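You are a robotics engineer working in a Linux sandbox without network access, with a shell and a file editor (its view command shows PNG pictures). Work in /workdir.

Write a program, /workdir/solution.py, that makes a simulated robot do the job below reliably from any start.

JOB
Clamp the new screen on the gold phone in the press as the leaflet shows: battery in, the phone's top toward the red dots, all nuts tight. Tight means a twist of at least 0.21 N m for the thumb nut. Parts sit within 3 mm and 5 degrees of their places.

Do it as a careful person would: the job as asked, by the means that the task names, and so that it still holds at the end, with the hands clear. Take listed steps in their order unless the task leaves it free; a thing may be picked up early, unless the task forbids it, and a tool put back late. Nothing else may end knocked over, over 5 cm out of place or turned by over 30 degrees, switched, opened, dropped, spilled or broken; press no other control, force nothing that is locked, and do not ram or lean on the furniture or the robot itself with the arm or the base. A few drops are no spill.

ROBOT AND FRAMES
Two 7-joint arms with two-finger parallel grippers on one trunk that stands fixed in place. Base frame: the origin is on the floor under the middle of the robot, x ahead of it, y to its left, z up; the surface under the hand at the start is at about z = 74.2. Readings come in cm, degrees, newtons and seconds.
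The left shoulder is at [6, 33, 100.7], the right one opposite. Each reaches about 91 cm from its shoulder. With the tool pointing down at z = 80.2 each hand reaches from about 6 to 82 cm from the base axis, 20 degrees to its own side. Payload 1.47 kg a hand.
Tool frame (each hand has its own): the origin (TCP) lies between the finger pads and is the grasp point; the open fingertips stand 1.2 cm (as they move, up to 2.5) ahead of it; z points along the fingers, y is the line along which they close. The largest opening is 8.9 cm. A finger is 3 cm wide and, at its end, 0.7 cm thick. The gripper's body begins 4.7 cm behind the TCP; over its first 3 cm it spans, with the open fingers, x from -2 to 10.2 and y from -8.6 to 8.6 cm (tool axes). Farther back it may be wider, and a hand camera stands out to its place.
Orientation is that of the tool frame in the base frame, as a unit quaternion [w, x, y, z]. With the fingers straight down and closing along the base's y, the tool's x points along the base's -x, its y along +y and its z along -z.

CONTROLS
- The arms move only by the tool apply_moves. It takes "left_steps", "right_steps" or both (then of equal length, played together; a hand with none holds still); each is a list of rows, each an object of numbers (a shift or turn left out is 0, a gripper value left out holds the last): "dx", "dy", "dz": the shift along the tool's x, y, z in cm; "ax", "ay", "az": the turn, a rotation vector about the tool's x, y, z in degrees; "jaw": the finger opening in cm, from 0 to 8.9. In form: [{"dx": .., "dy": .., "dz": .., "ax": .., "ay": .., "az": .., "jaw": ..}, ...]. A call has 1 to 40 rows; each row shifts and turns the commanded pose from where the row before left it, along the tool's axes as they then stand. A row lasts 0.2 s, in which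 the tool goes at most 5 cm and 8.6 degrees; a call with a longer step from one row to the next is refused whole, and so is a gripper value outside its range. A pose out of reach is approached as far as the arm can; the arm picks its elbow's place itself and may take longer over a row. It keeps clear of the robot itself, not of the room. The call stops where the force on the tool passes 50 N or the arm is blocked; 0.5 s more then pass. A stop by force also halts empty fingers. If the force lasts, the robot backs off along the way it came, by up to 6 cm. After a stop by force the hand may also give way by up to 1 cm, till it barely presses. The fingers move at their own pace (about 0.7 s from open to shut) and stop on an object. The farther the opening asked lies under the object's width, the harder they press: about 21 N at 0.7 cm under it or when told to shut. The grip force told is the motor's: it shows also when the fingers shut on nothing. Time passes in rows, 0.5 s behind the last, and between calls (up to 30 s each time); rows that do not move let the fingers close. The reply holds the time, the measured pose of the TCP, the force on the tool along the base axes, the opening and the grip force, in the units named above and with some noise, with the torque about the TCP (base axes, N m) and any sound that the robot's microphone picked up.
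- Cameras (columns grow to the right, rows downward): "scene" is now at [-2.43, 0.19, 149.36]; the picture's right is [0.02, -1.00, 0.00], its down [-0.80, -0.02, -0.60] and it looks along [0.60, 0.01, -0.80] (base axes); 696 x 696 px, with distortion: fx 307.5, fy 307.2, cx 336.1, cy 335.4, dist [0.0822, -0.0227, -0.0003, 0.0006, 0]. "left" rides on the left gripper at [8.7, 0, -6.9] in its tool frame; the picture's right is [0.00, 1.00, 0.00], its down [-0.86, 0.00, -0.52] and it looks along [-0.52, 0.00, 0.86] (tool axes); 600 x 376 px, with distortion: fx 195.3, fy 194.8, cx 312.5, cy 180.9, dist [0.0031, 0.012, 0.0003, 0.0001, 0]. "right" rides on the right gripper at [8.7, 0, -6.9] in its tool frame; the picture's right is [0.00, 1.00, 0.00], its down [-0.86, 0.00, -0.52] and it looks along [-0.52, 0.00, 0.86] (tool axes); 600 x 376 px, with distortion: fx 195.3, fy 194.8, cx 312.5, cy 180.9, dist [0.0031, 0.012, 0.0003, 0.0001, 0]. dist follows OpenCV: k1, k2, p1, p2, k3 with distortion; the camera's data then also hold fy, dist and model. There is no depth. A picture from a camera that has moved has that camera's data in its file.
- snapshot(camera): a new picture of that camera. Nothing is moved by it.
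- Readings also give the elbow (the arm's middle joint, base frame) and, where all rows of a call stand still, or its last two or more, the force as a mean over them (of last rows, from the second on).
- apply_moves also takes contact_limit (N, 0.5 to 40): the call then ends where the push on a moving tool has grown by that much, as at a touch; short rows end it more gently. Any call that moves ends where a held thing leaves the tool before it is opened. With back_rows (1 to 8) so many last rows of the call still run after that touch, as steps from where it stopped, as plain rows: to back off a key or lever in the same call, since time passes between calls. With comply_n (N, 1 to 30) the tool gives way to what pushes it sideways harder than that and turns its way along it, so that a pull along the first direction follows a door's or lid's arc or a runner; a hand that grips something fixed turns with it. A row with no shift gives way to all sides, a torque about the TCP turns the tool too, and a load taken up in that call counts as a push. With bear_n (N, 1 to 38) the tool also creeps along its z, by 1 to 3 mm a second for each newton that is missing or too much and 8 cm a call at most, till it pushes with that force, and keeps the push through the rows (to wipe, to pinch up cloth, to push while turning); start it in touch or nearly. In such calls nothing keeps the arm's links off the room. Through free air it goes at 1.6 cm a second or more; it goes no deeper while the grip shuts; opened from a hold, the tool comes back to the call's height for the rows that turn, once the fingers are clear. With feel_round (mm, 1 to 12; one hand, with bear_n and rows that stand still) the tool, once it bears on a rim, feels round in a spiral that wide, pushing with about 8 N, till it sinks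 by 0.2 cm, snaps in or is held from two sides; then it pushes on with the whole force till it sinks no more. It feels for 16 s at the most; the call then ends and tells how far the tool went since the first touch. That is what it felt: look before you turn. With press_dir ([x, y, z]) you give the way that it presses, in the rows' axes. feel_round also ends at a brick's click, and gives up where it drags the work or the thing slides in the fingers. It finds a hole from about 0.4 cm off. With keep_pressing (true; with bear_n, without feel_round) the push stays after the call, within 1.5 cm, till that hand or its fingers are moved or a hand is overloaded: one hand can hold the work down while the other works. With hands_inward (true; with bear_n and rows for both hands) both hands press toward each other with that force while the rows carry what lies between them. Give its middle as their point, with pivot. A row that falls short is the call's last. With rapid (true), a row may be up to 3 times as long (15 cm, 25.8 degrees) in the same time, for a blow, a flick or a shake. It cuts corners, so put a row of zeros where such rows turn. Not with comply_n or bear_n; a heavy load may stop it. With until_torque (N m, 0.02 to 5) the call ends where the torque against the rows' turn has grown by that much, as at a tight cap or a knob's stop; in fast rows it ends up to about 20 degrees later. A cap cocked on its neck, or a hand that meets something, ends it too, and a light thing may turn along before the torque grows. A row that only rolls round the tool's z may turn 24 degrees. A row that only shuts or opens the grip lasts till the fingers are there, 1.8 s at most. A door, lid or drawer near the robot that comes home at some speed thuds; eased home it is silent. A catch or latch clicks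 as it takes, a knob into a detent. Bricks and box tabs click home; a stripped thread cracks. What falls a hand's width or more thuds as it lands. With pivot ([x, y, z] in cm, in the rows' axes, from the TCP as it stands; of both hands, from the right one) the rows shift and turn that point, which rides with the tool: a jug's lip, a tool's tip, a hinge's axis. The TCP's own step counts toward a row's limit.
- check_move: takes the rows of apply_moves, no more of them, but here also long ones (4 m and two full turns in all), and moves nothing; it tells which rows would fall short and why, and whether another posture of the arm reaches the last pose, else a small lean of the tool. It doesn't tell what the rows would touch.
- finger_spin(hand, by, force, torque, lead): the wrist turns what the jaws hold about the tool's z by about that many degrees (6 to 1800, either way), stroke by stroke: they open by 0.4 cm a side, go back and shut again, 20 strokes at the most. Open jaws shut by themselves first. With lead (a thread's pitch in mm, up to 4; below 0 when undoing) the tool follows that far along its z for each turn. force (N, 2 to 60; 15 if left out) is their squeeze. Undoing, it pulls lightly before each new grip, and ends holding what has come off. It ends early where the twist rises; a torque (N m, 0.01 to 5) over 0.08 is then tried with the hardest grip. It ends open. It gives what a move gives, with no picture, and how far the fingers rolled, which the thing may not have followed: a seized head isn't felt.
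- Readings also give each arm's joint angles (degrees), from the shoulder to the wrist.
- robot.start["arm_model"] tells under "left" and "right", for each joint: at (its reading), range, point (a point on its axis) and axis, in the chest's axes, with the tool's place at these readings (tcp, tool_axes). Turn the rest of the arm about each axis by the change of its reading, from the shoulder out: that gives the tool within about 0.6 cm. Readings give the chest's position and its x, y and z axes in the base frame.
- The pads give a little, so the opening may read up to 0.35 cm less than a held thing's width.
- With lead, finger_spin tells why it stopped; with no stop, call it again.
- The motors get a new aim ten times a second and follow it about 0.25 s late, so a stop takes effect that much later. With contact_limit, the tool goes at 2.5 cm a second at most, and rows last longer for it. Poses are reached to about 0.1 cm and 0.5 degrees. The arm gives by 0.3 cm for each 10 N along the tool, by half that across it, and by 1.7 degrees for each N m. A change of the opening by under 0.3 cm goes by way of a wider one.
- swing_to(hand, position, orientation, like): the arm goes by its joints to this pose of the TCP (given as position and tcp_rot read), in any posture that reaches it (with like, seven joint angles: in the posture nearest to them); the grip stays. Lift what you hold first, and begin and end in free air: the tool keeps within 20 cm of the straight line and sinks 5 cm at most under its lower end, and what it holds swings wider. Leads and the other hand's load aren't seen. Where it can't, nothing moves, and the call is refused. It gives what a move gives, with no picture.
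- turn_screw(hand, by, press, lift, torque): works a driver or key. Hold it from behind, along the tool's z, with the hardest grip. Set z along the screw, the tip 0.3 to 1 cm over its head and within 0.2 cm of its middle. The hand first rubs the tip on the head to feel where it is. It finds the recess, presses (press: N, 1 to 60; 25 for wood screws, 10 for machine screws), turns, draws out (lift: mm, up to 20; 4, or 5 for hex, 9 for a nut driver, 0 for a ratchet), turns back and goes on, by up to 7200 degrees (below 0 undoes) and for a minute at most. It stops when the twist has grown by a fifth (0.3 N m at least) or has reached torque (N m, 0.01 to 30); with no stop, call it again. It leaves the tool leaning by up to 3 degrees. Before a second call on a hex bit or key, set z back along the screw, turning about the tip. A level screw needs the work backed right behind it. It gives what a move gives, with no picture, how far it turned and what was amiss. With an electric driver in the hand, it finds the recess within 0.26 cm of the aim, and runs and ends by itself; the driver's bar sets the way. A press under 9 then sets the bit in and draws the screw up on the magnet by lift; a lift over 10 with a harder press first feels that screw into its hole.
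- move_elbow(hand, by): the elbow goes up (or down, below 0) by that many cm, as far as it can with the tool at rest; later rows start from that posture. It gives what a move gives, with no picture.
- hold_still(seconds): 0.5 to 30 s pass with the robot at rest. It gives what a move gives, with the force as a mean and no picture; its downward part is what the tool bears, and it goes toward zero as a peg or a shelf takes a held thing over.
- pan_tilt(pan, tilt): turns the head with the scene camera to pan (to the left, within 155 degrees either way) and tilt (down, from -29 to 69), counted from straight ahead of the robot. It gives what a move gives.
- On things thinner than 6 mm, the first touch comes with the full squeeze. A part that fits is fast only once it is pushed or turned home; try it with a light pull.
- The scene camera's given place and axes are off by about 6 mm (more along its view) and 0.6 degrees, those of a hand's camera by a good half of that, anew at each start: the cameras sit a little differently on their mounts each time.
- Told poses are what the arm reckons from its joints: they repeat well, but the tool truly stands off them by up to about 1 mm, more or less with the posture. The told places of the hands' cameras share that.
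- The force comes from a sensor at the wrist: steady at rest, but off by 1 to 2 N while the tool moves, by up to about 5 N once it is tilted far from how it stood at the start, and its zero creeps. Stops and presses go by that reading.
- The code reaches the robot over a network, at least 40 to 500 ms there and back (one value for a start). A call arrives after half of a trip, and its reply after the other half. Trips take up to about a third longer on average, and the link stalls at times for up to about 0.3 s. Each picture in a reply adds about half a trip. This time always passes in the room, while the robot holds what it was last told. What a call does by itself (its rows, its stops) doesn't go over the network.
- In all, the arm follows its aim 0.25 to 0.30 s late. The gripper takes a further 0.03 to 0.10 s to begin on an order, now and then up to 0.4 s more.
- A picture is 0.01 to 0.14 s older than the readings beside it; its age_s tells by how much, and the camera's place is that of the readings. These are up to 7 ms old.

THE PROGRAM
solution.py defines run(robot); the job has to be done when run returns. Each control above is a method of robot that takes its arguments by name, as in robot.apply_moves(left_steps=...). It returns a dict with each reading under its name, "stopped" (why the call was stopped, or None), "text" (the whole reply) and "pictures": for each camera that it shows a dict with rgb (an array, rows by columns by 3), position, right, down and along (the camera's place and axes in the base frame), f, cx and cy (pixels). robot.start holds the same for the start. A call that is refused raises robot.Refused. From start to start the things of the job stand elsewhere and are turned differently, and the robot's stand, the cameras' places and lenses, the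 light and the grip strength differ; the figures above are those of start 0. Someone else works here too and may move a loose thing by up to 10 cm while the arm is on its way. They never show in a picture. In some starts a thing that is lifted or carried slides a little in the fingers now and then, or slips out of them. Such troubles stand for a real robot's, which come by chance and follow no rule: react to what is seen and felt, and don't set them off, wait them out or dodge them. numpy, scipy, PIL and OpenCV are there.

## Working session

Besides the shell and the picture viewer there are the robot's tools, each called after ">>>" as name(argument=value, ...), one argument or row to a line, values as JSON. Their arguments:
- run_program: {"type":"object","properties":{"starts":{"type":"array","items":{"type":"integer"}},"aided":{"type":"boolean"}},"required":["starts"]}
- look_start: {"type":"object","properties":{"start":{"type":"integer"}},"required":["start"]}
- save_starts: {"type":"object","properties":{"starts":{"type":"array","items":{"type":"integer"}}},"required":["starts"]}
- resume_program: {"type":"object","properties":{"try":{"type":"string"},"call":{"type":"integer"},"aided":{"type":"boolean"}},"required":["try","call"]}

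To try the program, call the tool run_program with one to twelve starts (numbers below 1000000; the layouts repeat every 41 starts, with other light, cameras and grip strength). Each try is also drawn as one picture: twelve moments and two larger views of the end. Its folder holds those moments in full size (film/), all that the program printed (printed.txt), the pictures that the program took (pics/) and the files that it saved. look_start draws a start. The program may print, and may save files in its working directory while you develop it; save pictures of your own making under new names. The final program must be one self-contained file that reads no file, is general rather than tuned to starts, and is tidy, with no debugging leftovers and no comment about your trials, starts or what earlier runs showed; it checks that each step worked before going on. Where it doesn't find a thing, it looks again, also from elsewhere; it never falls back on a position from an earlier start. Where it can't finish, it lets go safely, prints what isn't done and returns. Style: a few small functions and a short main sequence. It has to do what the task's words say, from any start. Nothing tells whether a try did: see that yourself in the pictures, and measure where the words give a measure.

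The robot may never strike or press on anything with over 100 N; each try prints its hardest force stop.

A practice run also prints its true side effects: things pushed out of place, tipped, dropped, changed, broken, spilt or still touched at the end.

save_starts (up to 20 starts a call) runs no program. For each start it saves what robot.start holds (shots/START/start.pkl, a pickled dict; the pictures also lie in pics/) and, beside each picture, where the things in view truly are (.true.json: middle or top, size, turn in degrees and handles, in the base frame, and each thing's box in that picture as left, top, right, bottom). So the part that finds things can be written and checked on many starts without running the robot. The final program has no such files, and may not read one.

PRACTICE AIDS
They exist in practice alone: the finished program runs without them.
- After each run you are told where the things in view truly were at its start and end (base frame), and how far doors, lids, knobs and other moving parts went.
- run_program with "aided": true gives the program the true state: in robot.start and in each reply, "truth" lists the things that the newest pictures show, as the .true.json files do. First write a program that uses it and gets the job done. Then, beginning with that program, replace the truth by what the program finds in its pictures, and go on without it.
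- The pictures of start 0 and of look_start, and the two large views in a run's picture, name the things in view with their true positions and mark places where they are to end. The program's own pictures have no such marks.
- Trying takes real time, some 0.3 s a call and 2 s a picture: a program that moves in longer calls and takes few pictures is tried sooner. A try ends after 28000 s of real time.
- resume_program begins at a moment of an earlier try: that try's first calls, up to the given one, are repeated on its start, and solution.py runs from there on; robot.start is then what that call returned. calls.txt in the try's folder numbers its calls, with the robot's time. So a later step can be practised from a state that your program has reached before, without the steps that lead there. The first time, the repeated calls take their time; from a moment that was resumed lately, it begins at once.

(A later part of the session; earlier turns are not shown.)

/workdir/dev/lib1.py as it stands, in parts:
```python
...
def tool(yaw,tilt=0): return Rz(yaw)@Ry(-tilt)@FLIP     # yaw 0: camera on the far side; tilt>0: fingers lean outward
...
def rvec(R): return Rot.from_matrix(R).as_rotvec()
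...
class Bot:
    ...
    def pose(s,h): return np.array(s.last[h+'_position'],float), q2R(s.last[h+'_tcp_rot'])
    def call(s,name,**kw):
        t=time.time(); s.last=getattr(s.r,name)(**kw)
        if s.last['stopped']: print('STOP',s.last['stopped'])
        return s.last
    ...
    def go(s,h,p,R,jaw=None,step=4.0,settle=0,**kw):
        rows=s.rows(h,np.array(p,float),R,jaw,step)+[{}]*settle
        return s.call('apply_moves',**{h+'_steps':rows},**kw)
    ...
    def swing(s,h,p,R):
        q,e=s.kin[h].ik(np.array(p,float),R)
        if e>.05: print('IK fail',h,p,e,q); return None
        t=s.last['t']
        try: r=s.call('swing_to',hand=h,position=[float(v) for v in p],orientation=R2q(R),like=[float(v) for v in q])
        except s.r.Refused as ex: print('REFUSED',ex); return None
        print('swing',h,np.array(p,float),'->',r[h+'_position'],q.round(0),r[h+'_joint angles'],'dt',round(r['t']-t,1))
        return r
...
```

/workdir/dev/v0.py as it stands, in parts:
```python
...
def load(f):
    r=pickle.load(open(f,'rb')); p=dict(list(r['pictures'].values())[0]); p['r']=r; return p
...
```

View /workdir/ov2.png

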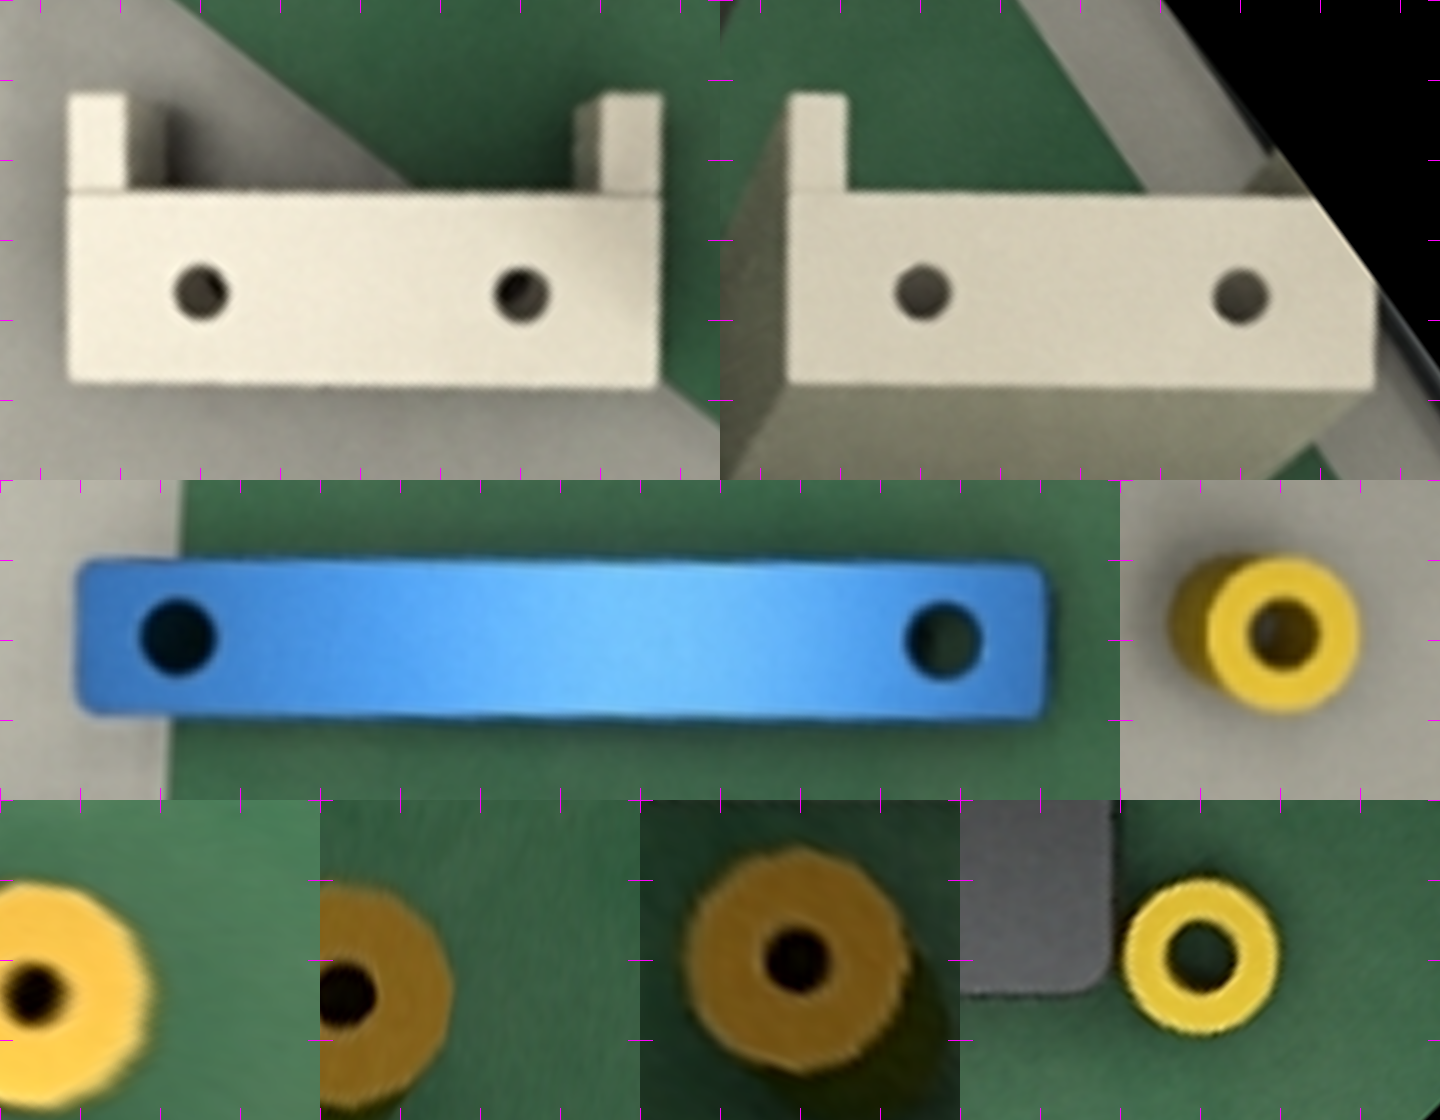

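View /workdir/ov.png

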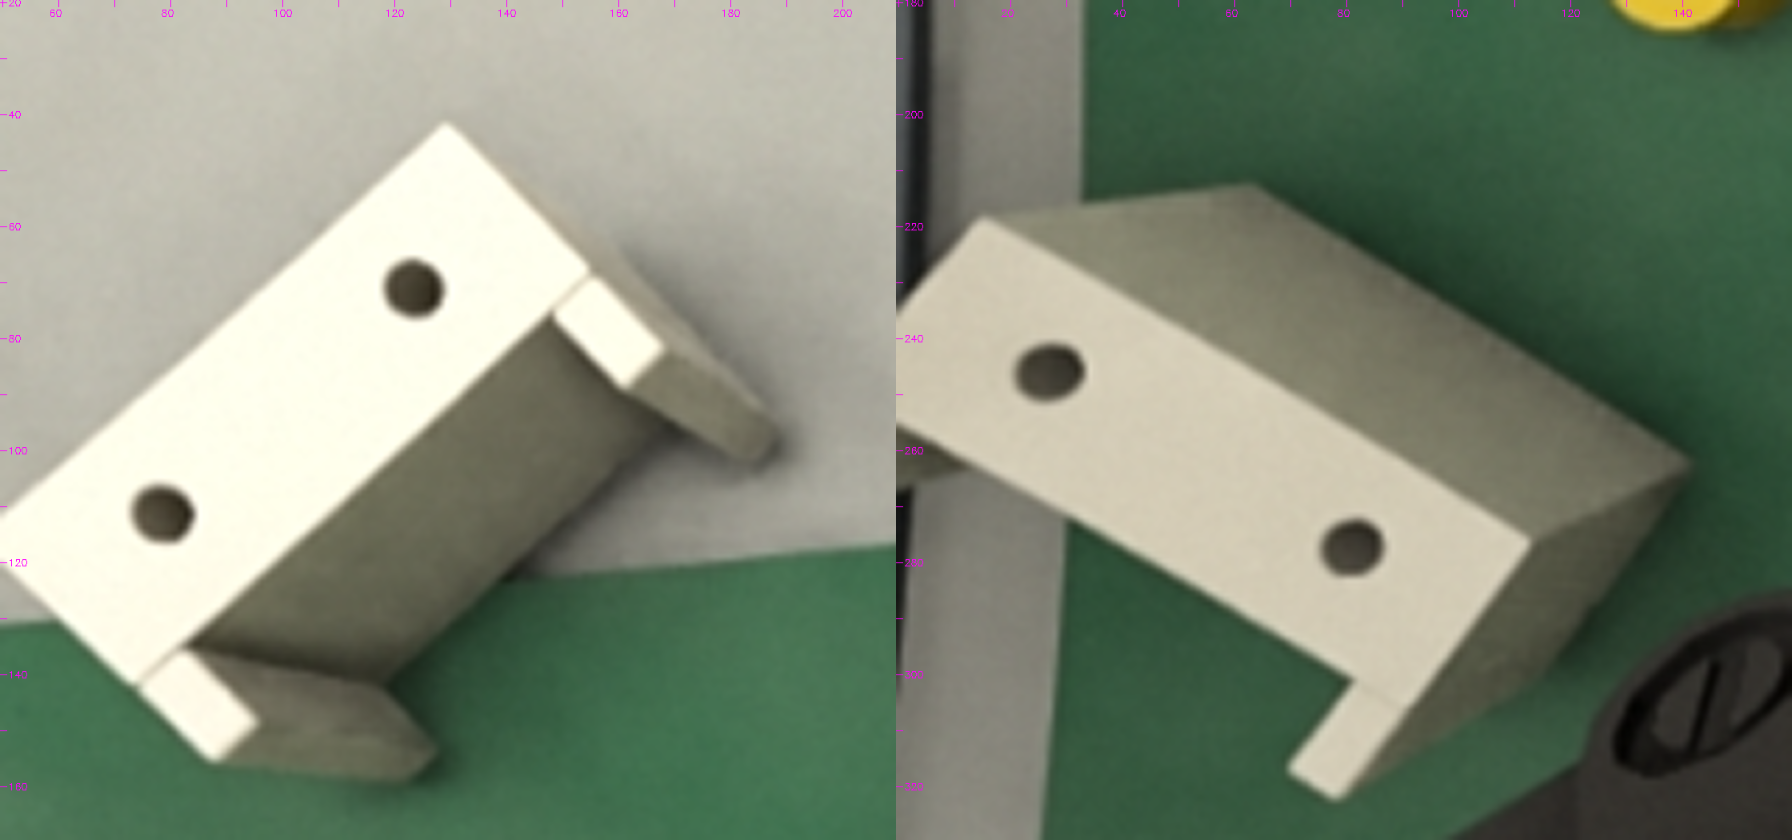

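```bash
cd /workdir; cat dev/lib1.py > solution.py; cat >> solution.py <<'EOF'

def run(robot):
    b=Bot(robot); h='left'
    np.set_printoptions(precision=2,suppress=True,linewidth=150)
    def err(p,R):
        a,A=b.pose(h); return np.r_[a-p,np.degrees(rvec(A@R.T))]
    for p,y in (([58,4.5,90],0),([52,20,84],10),([66,0,88],-90)):
        p=np.array(p,float); R=tool(y)
        b.swing(h,p,R); print('swing',err(p,R))
        b.call('hold_still',seconds=1); print('hold ',err(p,R))
        b.call('apply_moves',left_steps=[{}]*3); print('zero ',err(p,R))
        for i in range(5):
            b.go(h,p,R,settle=1); print('corr ',err(p,R))
        print('descend in steps')
        for i in range(8):
            b.call('apply_moves',left_steps=[{'dz':.1}]*3); print('  ',err(p,R))
        print('descend w contact limit')
        for i in range(3):
            b.call('apply_moves',left_steps=[{'dz':.1}]*5,contact_limit=3); print('  ',err(p,R))
        print('x steps')
        for i in range(10):
            b.call('apply_moves',left_steps=[{'dx':.03*(1 if i<5 else -1)}]); print('  ',err(p,R))
        print('yaw steps')
        for i in range(6):
            b.call('apply_moves',left_steps=[{'az':.2*(1 if i<3 else -1)}]); print('  ',err(p,R))
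EOF
```

```text
(no output)
```

>>> run_program(
  starts=[0],
)

```text
start 0: the program ran to its end; ended at 127 s after 105 calls; force stops 0; side effects: none; picture: runs/007_start0/film.png
truly, at the start (base frame, cm): end stop middle [44.5, -17.6, 75.3], turned 128.0 degrees; end stop middle [61.4, -27.8, 75.3], turned 56.0 degrees; silicone pad middle [52.6, 19.8, 75.7], turned -88.0 degrees; silicone pad middle [68.6, 20.5, 75.7], turned -88.0 degrees; open phone middle [52.3, 28.8, 75.8], turned -88.0 degrees; flat battery pack middle [51.9, 37.8, 75.7], turned -88.0 degrees; new screen middle [68.2, 29.5, 75.6], turned -88.0 degrees; press plate middle [67.9, 38.4, 76.0], turned -88.0 degrees; clamp bar middle [51.1, -9.4, 74.8], turned -177.0 degrees; clamp bar middle [62.8, -14.1, 74.8], turned -83.0 degrees; rubber buffer middle [42.5, -26.8, 74.5], turned -136.0 degrees; rubber buffer middle [39.5, 3.3, 74.5], turned -31.0 degrees; rubber buffer middle [49.2, -3.0, 74.7], turned 153.0 degrees; rubber buffer middle [54.6, -23.3, 74.7], turned 118.0 degrees; thumb nut middle [81.6, -24.0, 74.7], turned 103.0 degrees; thumb nut middle [74.4, 4.6, 74.9], turned 148.0 degrees
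truly, at the end (base frame, cm): end stop middle [44.5, -17.6, 75.3], turned 128.0 degrees; end stop middle [61.4, -27.8, 75.3], turned 56.0 degrees; silicone pad middle [52.6, 19.8, 75.7], turned -88.0 degrees; silicone pad middle [68.6, 20.5, 75.7], turned -88.0 degrees; open phone middle [52.3, 28.8, 75.8], turned -88.0 degrees; flat battery pack middle [51.9, 37.8, 75.7], turned -88.0 degrees; new screen middle [68.2, 29.5, 75.6], turned -88.0 degrees; press plate middle [67.9, 38.4, 76.0], turned -88.0 degrees; clamp bar middle [51.1, -9.4, 74.8], turned -177.0 degrees; clamp bar middle [62.8, -14.1, 74.8], turned -83.0 degrees; rubber buffer middle [42.5, -26.8, 74.5], turned -136.0 degrees; rubber buffer middle [39.5, 3.3, 74.5], turned -31.0 degrees; rubber buffer middle [49.2, -3.0, 74.7], turned 153.0 degrees; rubber buffer middle [54.6, -23.3, 74.7], turned 118.0 degrees; thumb nut middle [81.6, -24.0, 74.7], turned 103.0 degrees; thumb nut middle [74.4, 4.6, 74.9], turned 148.0 degrees
-2.41  0.11  0.01 -0.13]
descend w contact limit
   [ 0.02 -0.07 -2.83  0.11  0.01 -0.13]
   [ 0.05 -0.05 -3.38  0.11  0.01 -0.13]
   [ 0.07 -0.06 -3.85  0.11  0.01 -0.13]
x steps
   [ 0.08 -0.06 -3.83  0.11  0.01 -0.13]
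   [ 0.08 -0.06 -3.83  0.11  0.01 -0.13]
   [ 0.2   0.04 -3.92  0.11  0.01 -0.13]
   [ 0.19  0.02 -3.91  0.11  0.01 -0.13]
   [ 0.19  0.02 -3.91  0.11  0.01 -0.13]
   [ 0.19  0.02 -3.91  0.11  0.01 -0.13]
   [ 0.19  0.02 -3.91  0.11  0.01 -0.13]
   [ 0.19  0.02 -3.91  0.11  0.01 -0.13]
   [ 0.08  0.01 -3.91  0.11  0.01 -0.13]
   [ 0.08  0.02 -3.91  0.11  0.01 -0.13]
yaw steps
   [ 0.08  0.02 -3.91  0.11  0.01 -0.13]
   [ 0.08  0.02 -3.91  0.11  0.01 -0.13]
   [ 0.08  0.02 -3.91  0.11  0.01 -0.13]
   [ 0.08  0.02 -3.91  0.11  0.01 -0.13]
   [ 0.08  0.02 -3.91  0.11  0.01 -0.13]
   [ 0.08  0.02 -3.91  0.11  0.01 -0.13]
swing left [66.  0. 88.] -> [65.94, -0.05, 88.0] [ 29.  50.   0.  57.  -0.  73. -61.] [29.4, 50.1, -0.9, 57.2, 0.6, 72.7, -61.7] dt 2.6
swing [-0.06 -0.05  0.    0.08 -0.08 -0.32]
hold  [-0.04 -0.02  0.    0.08 -0.08 -0.08]
zero  [-0.04 -0.03  0.    0.08 -0.08 -0.08]
corr  [ 0.06  0.08  0.    0.08 -0.08 -0.08]
corr  [-0.03 -0.04  0.01  0.08 -0.08 -0.08]
corr  [-0.02 -0.03 -0.01 -0.49  0.32  0.32]
corr  [ 0.02  0.05 -0.01  0.08 -0.08 -0.16]
corr  [ 0.01  0.03 -0.01  0.08 -0.08 -0.16]
descend in steps
   [ 0.05  0.01 -0.32  0.08 -0.08 -0.16]
   [ 0.02  0.02 -0.61  0.08 -0.08 -0.16]
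   [ 0.03  0.02 -0.92  0.08 -0.08 -0.16]
   [ 0.03 -0.   -1.16  0.08 -0.08 -0.16]
   [ 0.05  0.02 -1.5   0.08 -0.08 -0.16]
   [ 0.    0.03 -1.77  0.08 -0.08 -0.16]
   [ 0.03 -0.02 -2.13  0.08 -0.08 -0.16]
   [ 0.01 -0.01 -2.38  0.08 -0.08 -0.16]
descend w contact limit
   [ 0.03 -0.03 -2.88  0.08 -0.08 -0.16]
   [ 0.04 -0.03 -3.39  0.08 -0.08 -0.16]
   [ 0.01 -0.02 -3.88  0.08 -0.08 -0.16]
x steps
   [ 0.02 -0.02 -3.88  0.08 -0.08 -0.16]
   [ 0.02 -0.14 -3.88  0.08 -0.08 -0.16]
   [ 0.02 -0.13 -3.88  0.08 -0.08 -0.16]
   [ 0.02 -0.13 -3.88  0.08 -0.08 -0.16]
   [ 0.02 -0.12 -3.88  0.08 -0.08 -0.16]
   [ 0.02 -0.12 -3.88  0.08 -0.08 -0.16]
   [ 0.02 -0.12 -3.88  0.08 -0.08 -0.08]
   [ 0.02 -0.13 -3.88  0.08 -0.08 -0.16]
   [ 0.02 -0.02 -3.88  0.08 -0.08 -0.16]
   [ 0.02 -0.03 -3.88  0.08 -0.08 -0.16]
yaw steps
   [ 0.01 -0.03 -3.88  0.08 -0.08 -0.16]
   [ 0.02 -0.02 -3.88  0.08 -0.08 -0.16]
   [ 0.01 -0.03 -3.88  0.08 -0.08 -0.65]
   [ 0.01 -0.02 -3.88  0.08 -0.08 -0.16]
   [ 0.01 -0.03 -3.88  0.08 -0.08 -0.16]
   [ 0.01 -0.03 -3.88  0.08 -0.08 -0.16]
```

```bash
cd /workdir; cat runs/007_start0/printed.txt; tail -3 runs/007_start0/calls.txt
```

```text
swing left [58.   4.5 90. ] -> [57.99, 4.53, 89.97] [29. 27.  0. 92. -0. 61. 29.] [29.6, 27.1, -1.1, 91.7, 0.4, 61.5, 28.7] dt 4.3
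swing [-0.01  0.03 -0.03  0.23  0.23  0.23]
hold  [-0.02  0.02 -0.01  0.23  0.23  0.11]
zero  [-0.02  0.02 -0.01  0.23  0.23  0.11]
corr  [-0.02 -0.01 -0.02 -0.34 -0.34  0.11]
corr  [-0.01 -0.01  0.06  0.23  0.23 -0.34]
corr  [ 0.03 -0.01 -0.01 -0.34  0.11  0.11]
corr  [ 0.01 -0.01 -0.01  0.23 -0.46  0.11]
corr  [ 0.02 -0.01 -0.03  0.23  0.23  0.11]
descend in steps
   [ 0.04  0.03 -0.35  0.23  0.23  0.11]
   [ 0.03 -0.01 -0.59  0.23  0.23  0.11]
   [ 0.04  0.   -0.95  0.23  0.23  0.11]
   [ 0.04 -0.01 -1.16  0.23  0.11  0.11]
   [ 0.03  0.03 -1.56  0.23  0.11  0.11]
   [ 0.02  0.02 -1.8   0.23  0.11  0.11]
   [ 0.    0.02 -2.12  0.23  0.23  0.11]
   [ 0.04  0.02 -2.44  0.23  0.23  0.11]
descend w contact limit
   [ 0.03  0.03 -2.89  0.23  0.11  0.11]
   [ 0.01  0.02 -3.43  0.23  0.23  0.11]
   [ 0.04  0.01 -3.94  0.23  0.23  0.11]
x steps
   [ 0.04  0.   -3.91  0.23  0.11  0.11]
   [ 0.04  0.01 -3.92  0.23  0.11  0.11]
   [ 0.04  0.01 -3.92  0.23  0.11  0.11]
   [ 0.13  0.01 -3.93  0.23  0.11  0.11]
   [ 0.13  0.01 -3.93  0.23  0.11  0.11]
   [ 0.13  0.01 -3.93  0.23  0.11  0.11]
   [ 0.07  0.03 -3.93  0.23  0.23  0.23]
   [ 0.04  0.01 -3.91  0.23  0.11  0.11]
   [ 0.04  0.01 -3.92  0.23  0.11  0.11]
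   [ 0.04  0.01 -3.92  0.23  0.11  0.11]
yaw steps
   [-0.05  0.02 -3.94  0.23  0.11 -0.46]
   [-0.04  0.02 -3.92  0.23  0.11 -0.46]
   [-0.05  0.02 -3.93  0.23  0.11 -0.46]
   [-0.05  0.02 -3.92  0.23  0.11 -0.46]
   [-0.05  0.02 -3.92  0.23  0.11 -0.46]
   [-0.05  0.02 -3.92  0.23  0.11 -0.46]
swing left [52. 20. 84.] -> [51.99, 19.9, 84.0] [ 16.  12.   0. 125.  -0.  43.  26.] [16.4, 11.8, -0.5, 125.0, 0.3, 43.2, 25.8] dt 2.3
swing [-0.01 -0.1   0.   -0.11 -0.01  0.1 ]
hold  [-0.01 -0.09 -0.01 -0.11 -0.01  0.1 ]
zero  [ 0.01  0.05 -0.02 -0.11 -0.01  0.1 ]
corr  [ 0.01  0.03 -0.02 -0.11 -0.01  0.1 ]
corr  [ 0.01 -0.06  0.    0.11  0.01 -0.13]
corr  [ 0.01 -0.06  0.    0.11  0.01 -0.13]
corr  [-0.11  0.06  0.01  0.11  0.01 -0.13]
corr  [ 0.05 -0.07  0.03  0.11  0.01 -0.13]
descend in steps
   [ 0.09 -0.06 -0.31  0.11  0.01 -0.13]
   [ 0.07 -0.03 -0.52  0.11  0.01 -0.13]
   [ 0.07 -0.05 -0.91  0.11  0.01 -0.13]
   [ 0.08 -0.05 -1.2   0.12 -0.1  -0.13]
   [ 0.11 -0.08 -1.45  0.11  0.01 -0.13]
   [ 0.07 -0.08 -1.78  0.11  0.01 -0.13]
   [ 0.1  -0.06 -2.08  0.11  0.01 -0.13]
   [ 0.09 -0.06 -2.41  0.11  0.01 -0.13]
descend w contact limit
   [ 0.02 -0.07 -2.83  0.11  0.01 -0.13]
   [ 0.05 -0.05 -3.38  0.11  0.01 -0.13]
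   [ 0.07 -0.06 -3.85  0.11  0.01 -0.13]
x steps
   [ 0.08 -0.06 -3.83  0.11  0.01 -0.13]
   [ 0.08 -0.06 -3.83  0.11  0.01 -0.13]
   [ 0.2   0.04 -3.92  0.11  0.01 -0.13]
   [ 0.19  0.02 -3.91  0.11  0.01 -0.13]
   [ 0.19  0.02 -3.91  0.11  0.01 -0.13]
   [ 0.19  0.02 -3.91  0.11  0.01 -0.13]
   [ 0.19  0.02 -3.91  0.11  0.01 -0.13]
   [ 0.19  0.02 -3.91  0.11  0.01 -0.13]
   [ 0.08  0.01 -3.91  0.11  0.01 -0.13]
   [ 0.08  0.02 -3.91  0.11  0.01 -0.13]
yaw steps
   [ 0.08  0.02 -3.91  0.11  0.01 -0.13]
   [ 0.08  0.02 -3.91  0.11  0.01 -0.13]
   [ 0.08  0.02 -3.91  0.11  0.01 -0.13]
   [ 0.08  0.02 -3.91  0.11  0.01 -0.13]
   [ 0.08  0.02 -3.91  0.11  0.01 -0.13]
   [ 0.08  0.02 -3.91  0.11  0.01 -0.13]
swing left [66.  0. 88.] -> [65.94, -0.05, 88.0] [ 29.  50.   0.  57.  -0.  73. -61.] [29.4, 50.1, -0.9, 57.2, 0.6, 72.7, -61.7] dt 2.6
swing [-0.06 -0.05  0.    0.08 -0.08 -0.32]
hold  [-0.04 -0.02  0.    0.08 -0.08 -0.08]
zero  [-0.04 -0.03  0.    0.08 -0.08 -0.08]
corr  [ 0.06  0.08  0.    0.08 -0.08 -0.08]
corr  [-0.03 -0.04  0.01  0.08 -0.08 -0.08]
corr  [-0.02 -0.03 -0.01 -0.49  0.32  0.32]
corr  [ 0.02  0.05 -0.01  0.08 -0.08 -0.16]
corr  [ 0.01  0.03 -0.01  0.08 -0.08 -0.16]
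descend in steps
   [ 0.05  0.01 -0.32  0.08 -0.08 -0.16]
   [ 0.02  0.02 -0.61  0.08 -0.08 -0.16]
   [ 0.03  0.02 -0.92  0.08 -0.08 -0.16]
   [ 0.03 -0.   -1.16  0.08 -0.08 -0.16]
   [ 0.05  0.02 -1.5   0.08 -0.08 -0.16]
   [ 0.    0.03 -1.77  0.08 -0.08 -0.16]
   [ 0.03 -0.02 -2.13  0.08 -0.08 -0.16]
   [ 0.01 -0.01 -2.38  0.08 -0.08 -0.16]
descend w contact limit
   [ 0.03 -0.03 -2.88  0.08 -0.08 -0.16]
   [ 0.04 -0.03 -3.39  0.08 -0.08 -0.16]
   [ 0.01 -0.02 -3.88  0.08 -0.08 -0.16]
x steps
   [ 0.02 -0.02 -3.88  0.08 -0.08 -0.16]
   [ 0.02 -0.14 -3.88  0.08 -0.08 -0.16]
   [ 0.02 -0.13 -3.88  0.08 -0.08 -0.16]
   [ 0.02 -0.13 -3.88  0.08 -0.08 -0.16]
   [ 0.02 -0.12 -3.88  0.08 -0.08 -0.16]
   [ 0.02 -0.12 -3.88  0.08 -0.08 -0.16]
   [ 0.02 -0.12 -3.88  0.08 -0.08 -0.08]
   [ 0.02 -0.13 -3.88  0.08 -0.08 -0.16]
   [ 0.02 -0.02 -3.88  0.08 -0.08 -0.16]
   [ 0.02 -0.03 -3.88  0.08 -0.08 -0.16]
yaw steps
   [ 0.01 -0.03 -3.88  0.08 -0.08 -0.16]
   [ 0.02 -0.02 -3.88  0.08 -0.08 -0.16]
   [ 0.01 -0.03 -3.88  0.08 -0.08 -0.65]
   [ 0.01 -0.02 -3.88  0.08 -0.08 -0.16]
   [ 0.01 -0.03 -3.88  0.08 -0.08 -0.16]
   [ 0.01 -0.03 -3.88  0.08 -0.08 -0.16]
103 125.3 s apply_moves
104 126.3 s apply_moves
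105 127.2 s apply_moves
```

```bash
cd /workdir; cat dev/lib1.py > solution.py; cat >> solution.py <<'EOF'

def run(robot):
    b=Bot(robot); h='left'; L=[]
    def err(p,R):
        a,A=b.pose(h); return np.r_[a-p,np.degrees(rvec(A@R.T))]
    p=np.array([58,4.5,90.]); R=tool(0)
    b.swing(h,p,R)
    for k,s,n in (('dx',.025,18),('dy',.025,18),('dz',.025,18),('az',.15,12),('ay',.15,12)):
        for i in range(2*n):
            d=s*(1 if i<n else -1)
            b.call('apply_moves',left_steps=[{k:d}]); L.append((k,d,err(p,R),b.last['left_joint angles']))
    pickle.dump(L,open('L.pkl','wb'))
EOF
```

```text
(no output)
```

>>> run_program(
  starts=[0],
)

```text
start 0: the program ran to its end; ended at 148 s after 157 calls; force stops 0; side effects: none; picture: runs/008_start0/film.png
truly, at the start (base frame, cm): end stop middle [44.5, -17.6, 75.3], turned 128.0 degrees; end stop middle [61.4, -27.8, 75.3], turned 56.0 degrees; silicone pad middle [52.6, 19.8, 75.7], turned -88.0 degrees; silicone pad middle [68.6, 20.5, 75.7], turned -88.0 degrees; open phone middle [52.3, 28.8, 75.8], turned -88.0 degrees; flat battery pack middle [51.9, 37.8, 75.7], turned -88.0 degrees; new screen middle [68.2, 29.5, 75.6], turned -88.0 degrees; press plate middle [67.9, 38.4, 76.0], turned -88.0 degrees; clamp bar middle [51.1, -9.4, 74.8], turned -177.0 degrees; clamp bar middle [62.8, -14.1, 74.8], turned -83.0 degrees; rubber buffer middle [42.5, -26.8, 74.5], turned -136.0 degrees; rubber buffer middle [39.5, 3.3, 74.5], turned -31.0 degrees; rubber buffer middle [49.2, -3.0, 74.7], turned 153.0 degrees; rubber buffer middle [54.6, -23.3, 74.7], turned 118.0 degrees; thumb nut middle [81.6, -24.0, 74.7], turned 103.0 degrees; thumb nut middle [74.4,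 4.6, 74.9], turned 148.0 degrees
truly, at the end (base frame, cm): end stop middle [44.5, -17.6, 75.3], turned 128.0 degrees; end stop middle [61.4, -27.8, 75.3], turned 56.0 degrees; silicone pad middle [52.6, 19.8, 75.7], turned -88.0 degrees; silicone pad middle [68.6, 20.5, 75.7], turned -88.0 degrees; open phone middle [52.3, 28.8, 75.8], turned -88.0 degrees; flat battery pack middle [51.9, 37.8, 75.7], turned -88.0 degrees; new screen middle [68.2, 29.5, 75.6], turned -88.0 degrees; press plate middle [67.9, 38.4, 76.0], turned -88.0 degrees; clamp bar middle [51.1, -9.4, 74.8], turned -177.0 degrees; clamp bar middle [62.8, -14.1, 74.8], turned -83.0 degrees; rubber buffer middle [42.5, -26.8, 74.5], turned -136.0 degrees; rubber buffer middle [39.5, 3.3, 74.5], turned -31.0 degrees; rubber buffer middle [49.2, -3.0, 74.7], turned 153.0 degrees; rubber buffer middle [54.6, -23.3, 74.7], turned 118.0 degrees; thumb nut middle [81.6, -24.0, 74.7], turned 103.0 degrees; thumb nut middle [74.4, 4.6, 74.9], turned 148.0 degrees
swing left [58.   4.5 90. ] -> [58.03, 4.48, 89.98] [29. 27.  0. 92. -0. 61. 29.] [29.3, 26.9, -0.8, 92.1, 0.5, 60.8, 28.4] dt 4.3
```

```bash
cd /workdir; python3 -c "
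import pickle,numpy as np
np.set_printoptions(precision=2,suppress=True,linewidth=150)
L=pickle.load(open('runs/008_start0/L.pkl','rb'))
c=0;last=np.zeros(6)
for k,d,e,q in L:
    c+=d
    if abs(e-last)[:3].max()>.025 or abs(e-last)[3:].max()>.2: print(k,round(c,3),e,q); last=e
"
```

```text
dx 0.025 [ 0.02 -0.01  0.02 -0.23 -0.23 -0.11] [29.3, 26.8, -0.8, 92.2, 0.5, 60.8, 28.3]
dx 0.1 [ 0.1  -0.02  0.   -0.23 -0.11 -0.11] [29.3, 27.0, -0.8, 91.9, 0.5, 60.9, 28.2]
dx 0.225 [ 0.22  0.    0.   -0.23 -0.11 -0.11] [29.2, 27.2, -0.8, 91.7, 0.5, 61.0, 28.2]
dx 0.35 [ 0.3  -0.02 -0.01 -0.23 -0.11 -0.11] [29.2, 27.3, -0.8, 91.4, 0.5, 61.1, 28.1]
dx 0.3 [ 0.2  -0.03  0.01 -0.23 -0.23 -0.11] [29.3, 27.2, -0.8, 91.7, 0.5, 61.0, 28.2]
dx 0.175 [ 0.11 -0.01  0.03 -0.23 -0.23 -0.11] [29.3, 27.0, -0.8, 91.9, 0.5, 60.9, 28.3]
dx 0.05 [-0.01 -0.04  0.02 -0.23 -0.23 -0.11] [29.3, 26.8, -0.8, 92.2, 0.5, 60.8, 28.3]
dy 0.125 [ 0.02 -0.13  0.03 -0.23 -0.11 -0.11] [29.4, 26.9, -0.7, 92.0, 0.5, 60.8, 28.4]
dy 0.25 [ 0.03 -0.23 -0.01 -0.23 -0.11 -0.11] [29.5, 27.0, -0.7, 91.9, 0.5, 60.9, 28.5]
dy 0.375 [-0.01 -0.34  0.   -0.23 -0.11 -0.11] [29.5, 27.1, -0.7, 91.7, 0.5, 60.9, 28.6]
dy 0.325 [ 0.01 -0.2   0.01 -0.23 -0.23 -0.11] [29.4, 27.0, -0.7, 91.9, 0.5, 60.9, 28.5]
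dy 0.2 [ 0.02 -0.09  0.01 -0.23 -0.23 -0.11] [29.4, 26.9, -0.7, 92.0, 0.5, 60.8, 28.4]
dy 0.075 [ 0.01 -0.02  0.   -0.23 -0.23 -0.11] [29.3, 26.8, -0.7, 92.2, 0.5, 60.8, 28.3]
dz 0.1 [ 0.   -0.04 -0.12 -0.23 -0.11 -0.11] [29.3, 26.9, -0.7, 92.3, 0.5, 60.6, 28.3]
dz 0.225 [ 0.02 -0.02 -0.21 -0.23 -0.11 -0.11] [29.3, 27.0, -0.7, 92.3, 0.5, 60.5, 28.3]
dz 0.35 [ 0.   -0.03 -0.3  -0.23 -0.11 -0.11] [29.3, 27.0, -0.7, 92.4, 0.5, 60.4, 28.3]
dz 0.3 [ 0.02 -0.02 -0.2  -0.23 -0.23 -0.11] [29.3, 26.9, -0.7, 92.4, 0.5, 60.5, 28.3]
dz 0.175 [ 0.01 -0.03 -0.08 -0.23 -0.23 -0.11] [29.3, 26.9, -0.7, 92.3, 0.5, 60.6, 28.3]
dz 0.05 [ 0.01 -0.02  0.01 -0.23 -0.23 -0.11] [29.3, 26.8, -0.7, 92.2, 0.5, 60.7, 28.3]
az 0.45 [ 0.   -0.03 -0.01 -0.23 -0.23 -0.57] [29.2, 26.8, -0.6, 92.2, 0.4, 60.7, 27.9]
az 1.05 [ 0.   -0.03  0.   -0.23 -0.23 -1.15] [29.2, 26.8, -0.5, 92.2, 0.4, 60.7, 27.4]
az 1.5 [ 0.   -0.03 -0.01 -0.23 -0.23 -1.6 ] [29.1, 26.8, -0.5, 92.2, 0.3, 60.7, 26.9]
az 1.2 [ 0.   -0.03 -0.01 -0.23 -0.23 -1.15] [29.2, 26.8, -0.6, 92.2, 0.4, 60.7, 27.4]
az 0.75 [ 0.01 -0.03 -0.01 -0.23 -0.23 -0.57] [29.2, 26.8, -0.6, 92.2, 0.4, 60.7, 27.9]
az 0.15 [ 0.01 -0.03 -0.01 -0.23 -0.23 -0.11] [29.3, 26.8, -0.7, 92.2, 0.5, 60.7, 28.3]
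ay 0.6 [-0.01 -0.02  0.   -0.23 -0.69 -0.11] [29.5, 26.5, -0.8, 92.9, 0.2, 60.0, 28.5]
ay 1.05 [-0.01 -0.03  0.01 -0.23 -1.15 -0.11] [29.6, 26.1, -0.9, 93.5, 0.0, 59.3, 28.8]
ay 1.5 [-0.02 -0.04  0.   -0.23 -1.6  -0.11] [29.8, 25.8, -0.9, 94.1, -0.3, 58.6, 29.0]
ay 1.2 [-0.02 -0.03  0.   -0.23 -1.26 -0.11] [29.6, 26.1, -0.8, 93.5, 0.0, 59.3, 28.7]
ay 0.75 [-0.02 -0.03 -0.01 -0.23 -0.57 -0.11] [29.4, 26.5, -0.8, 92.8, 0.2, 60.0, 28.5]
ay 0.3 [ 0.   -0.03 -0.01 -0.23 -0.23 -0.11] [29.3, 26.8, -0.7, 92.2, 0.5, 60.7, 28.3]
```

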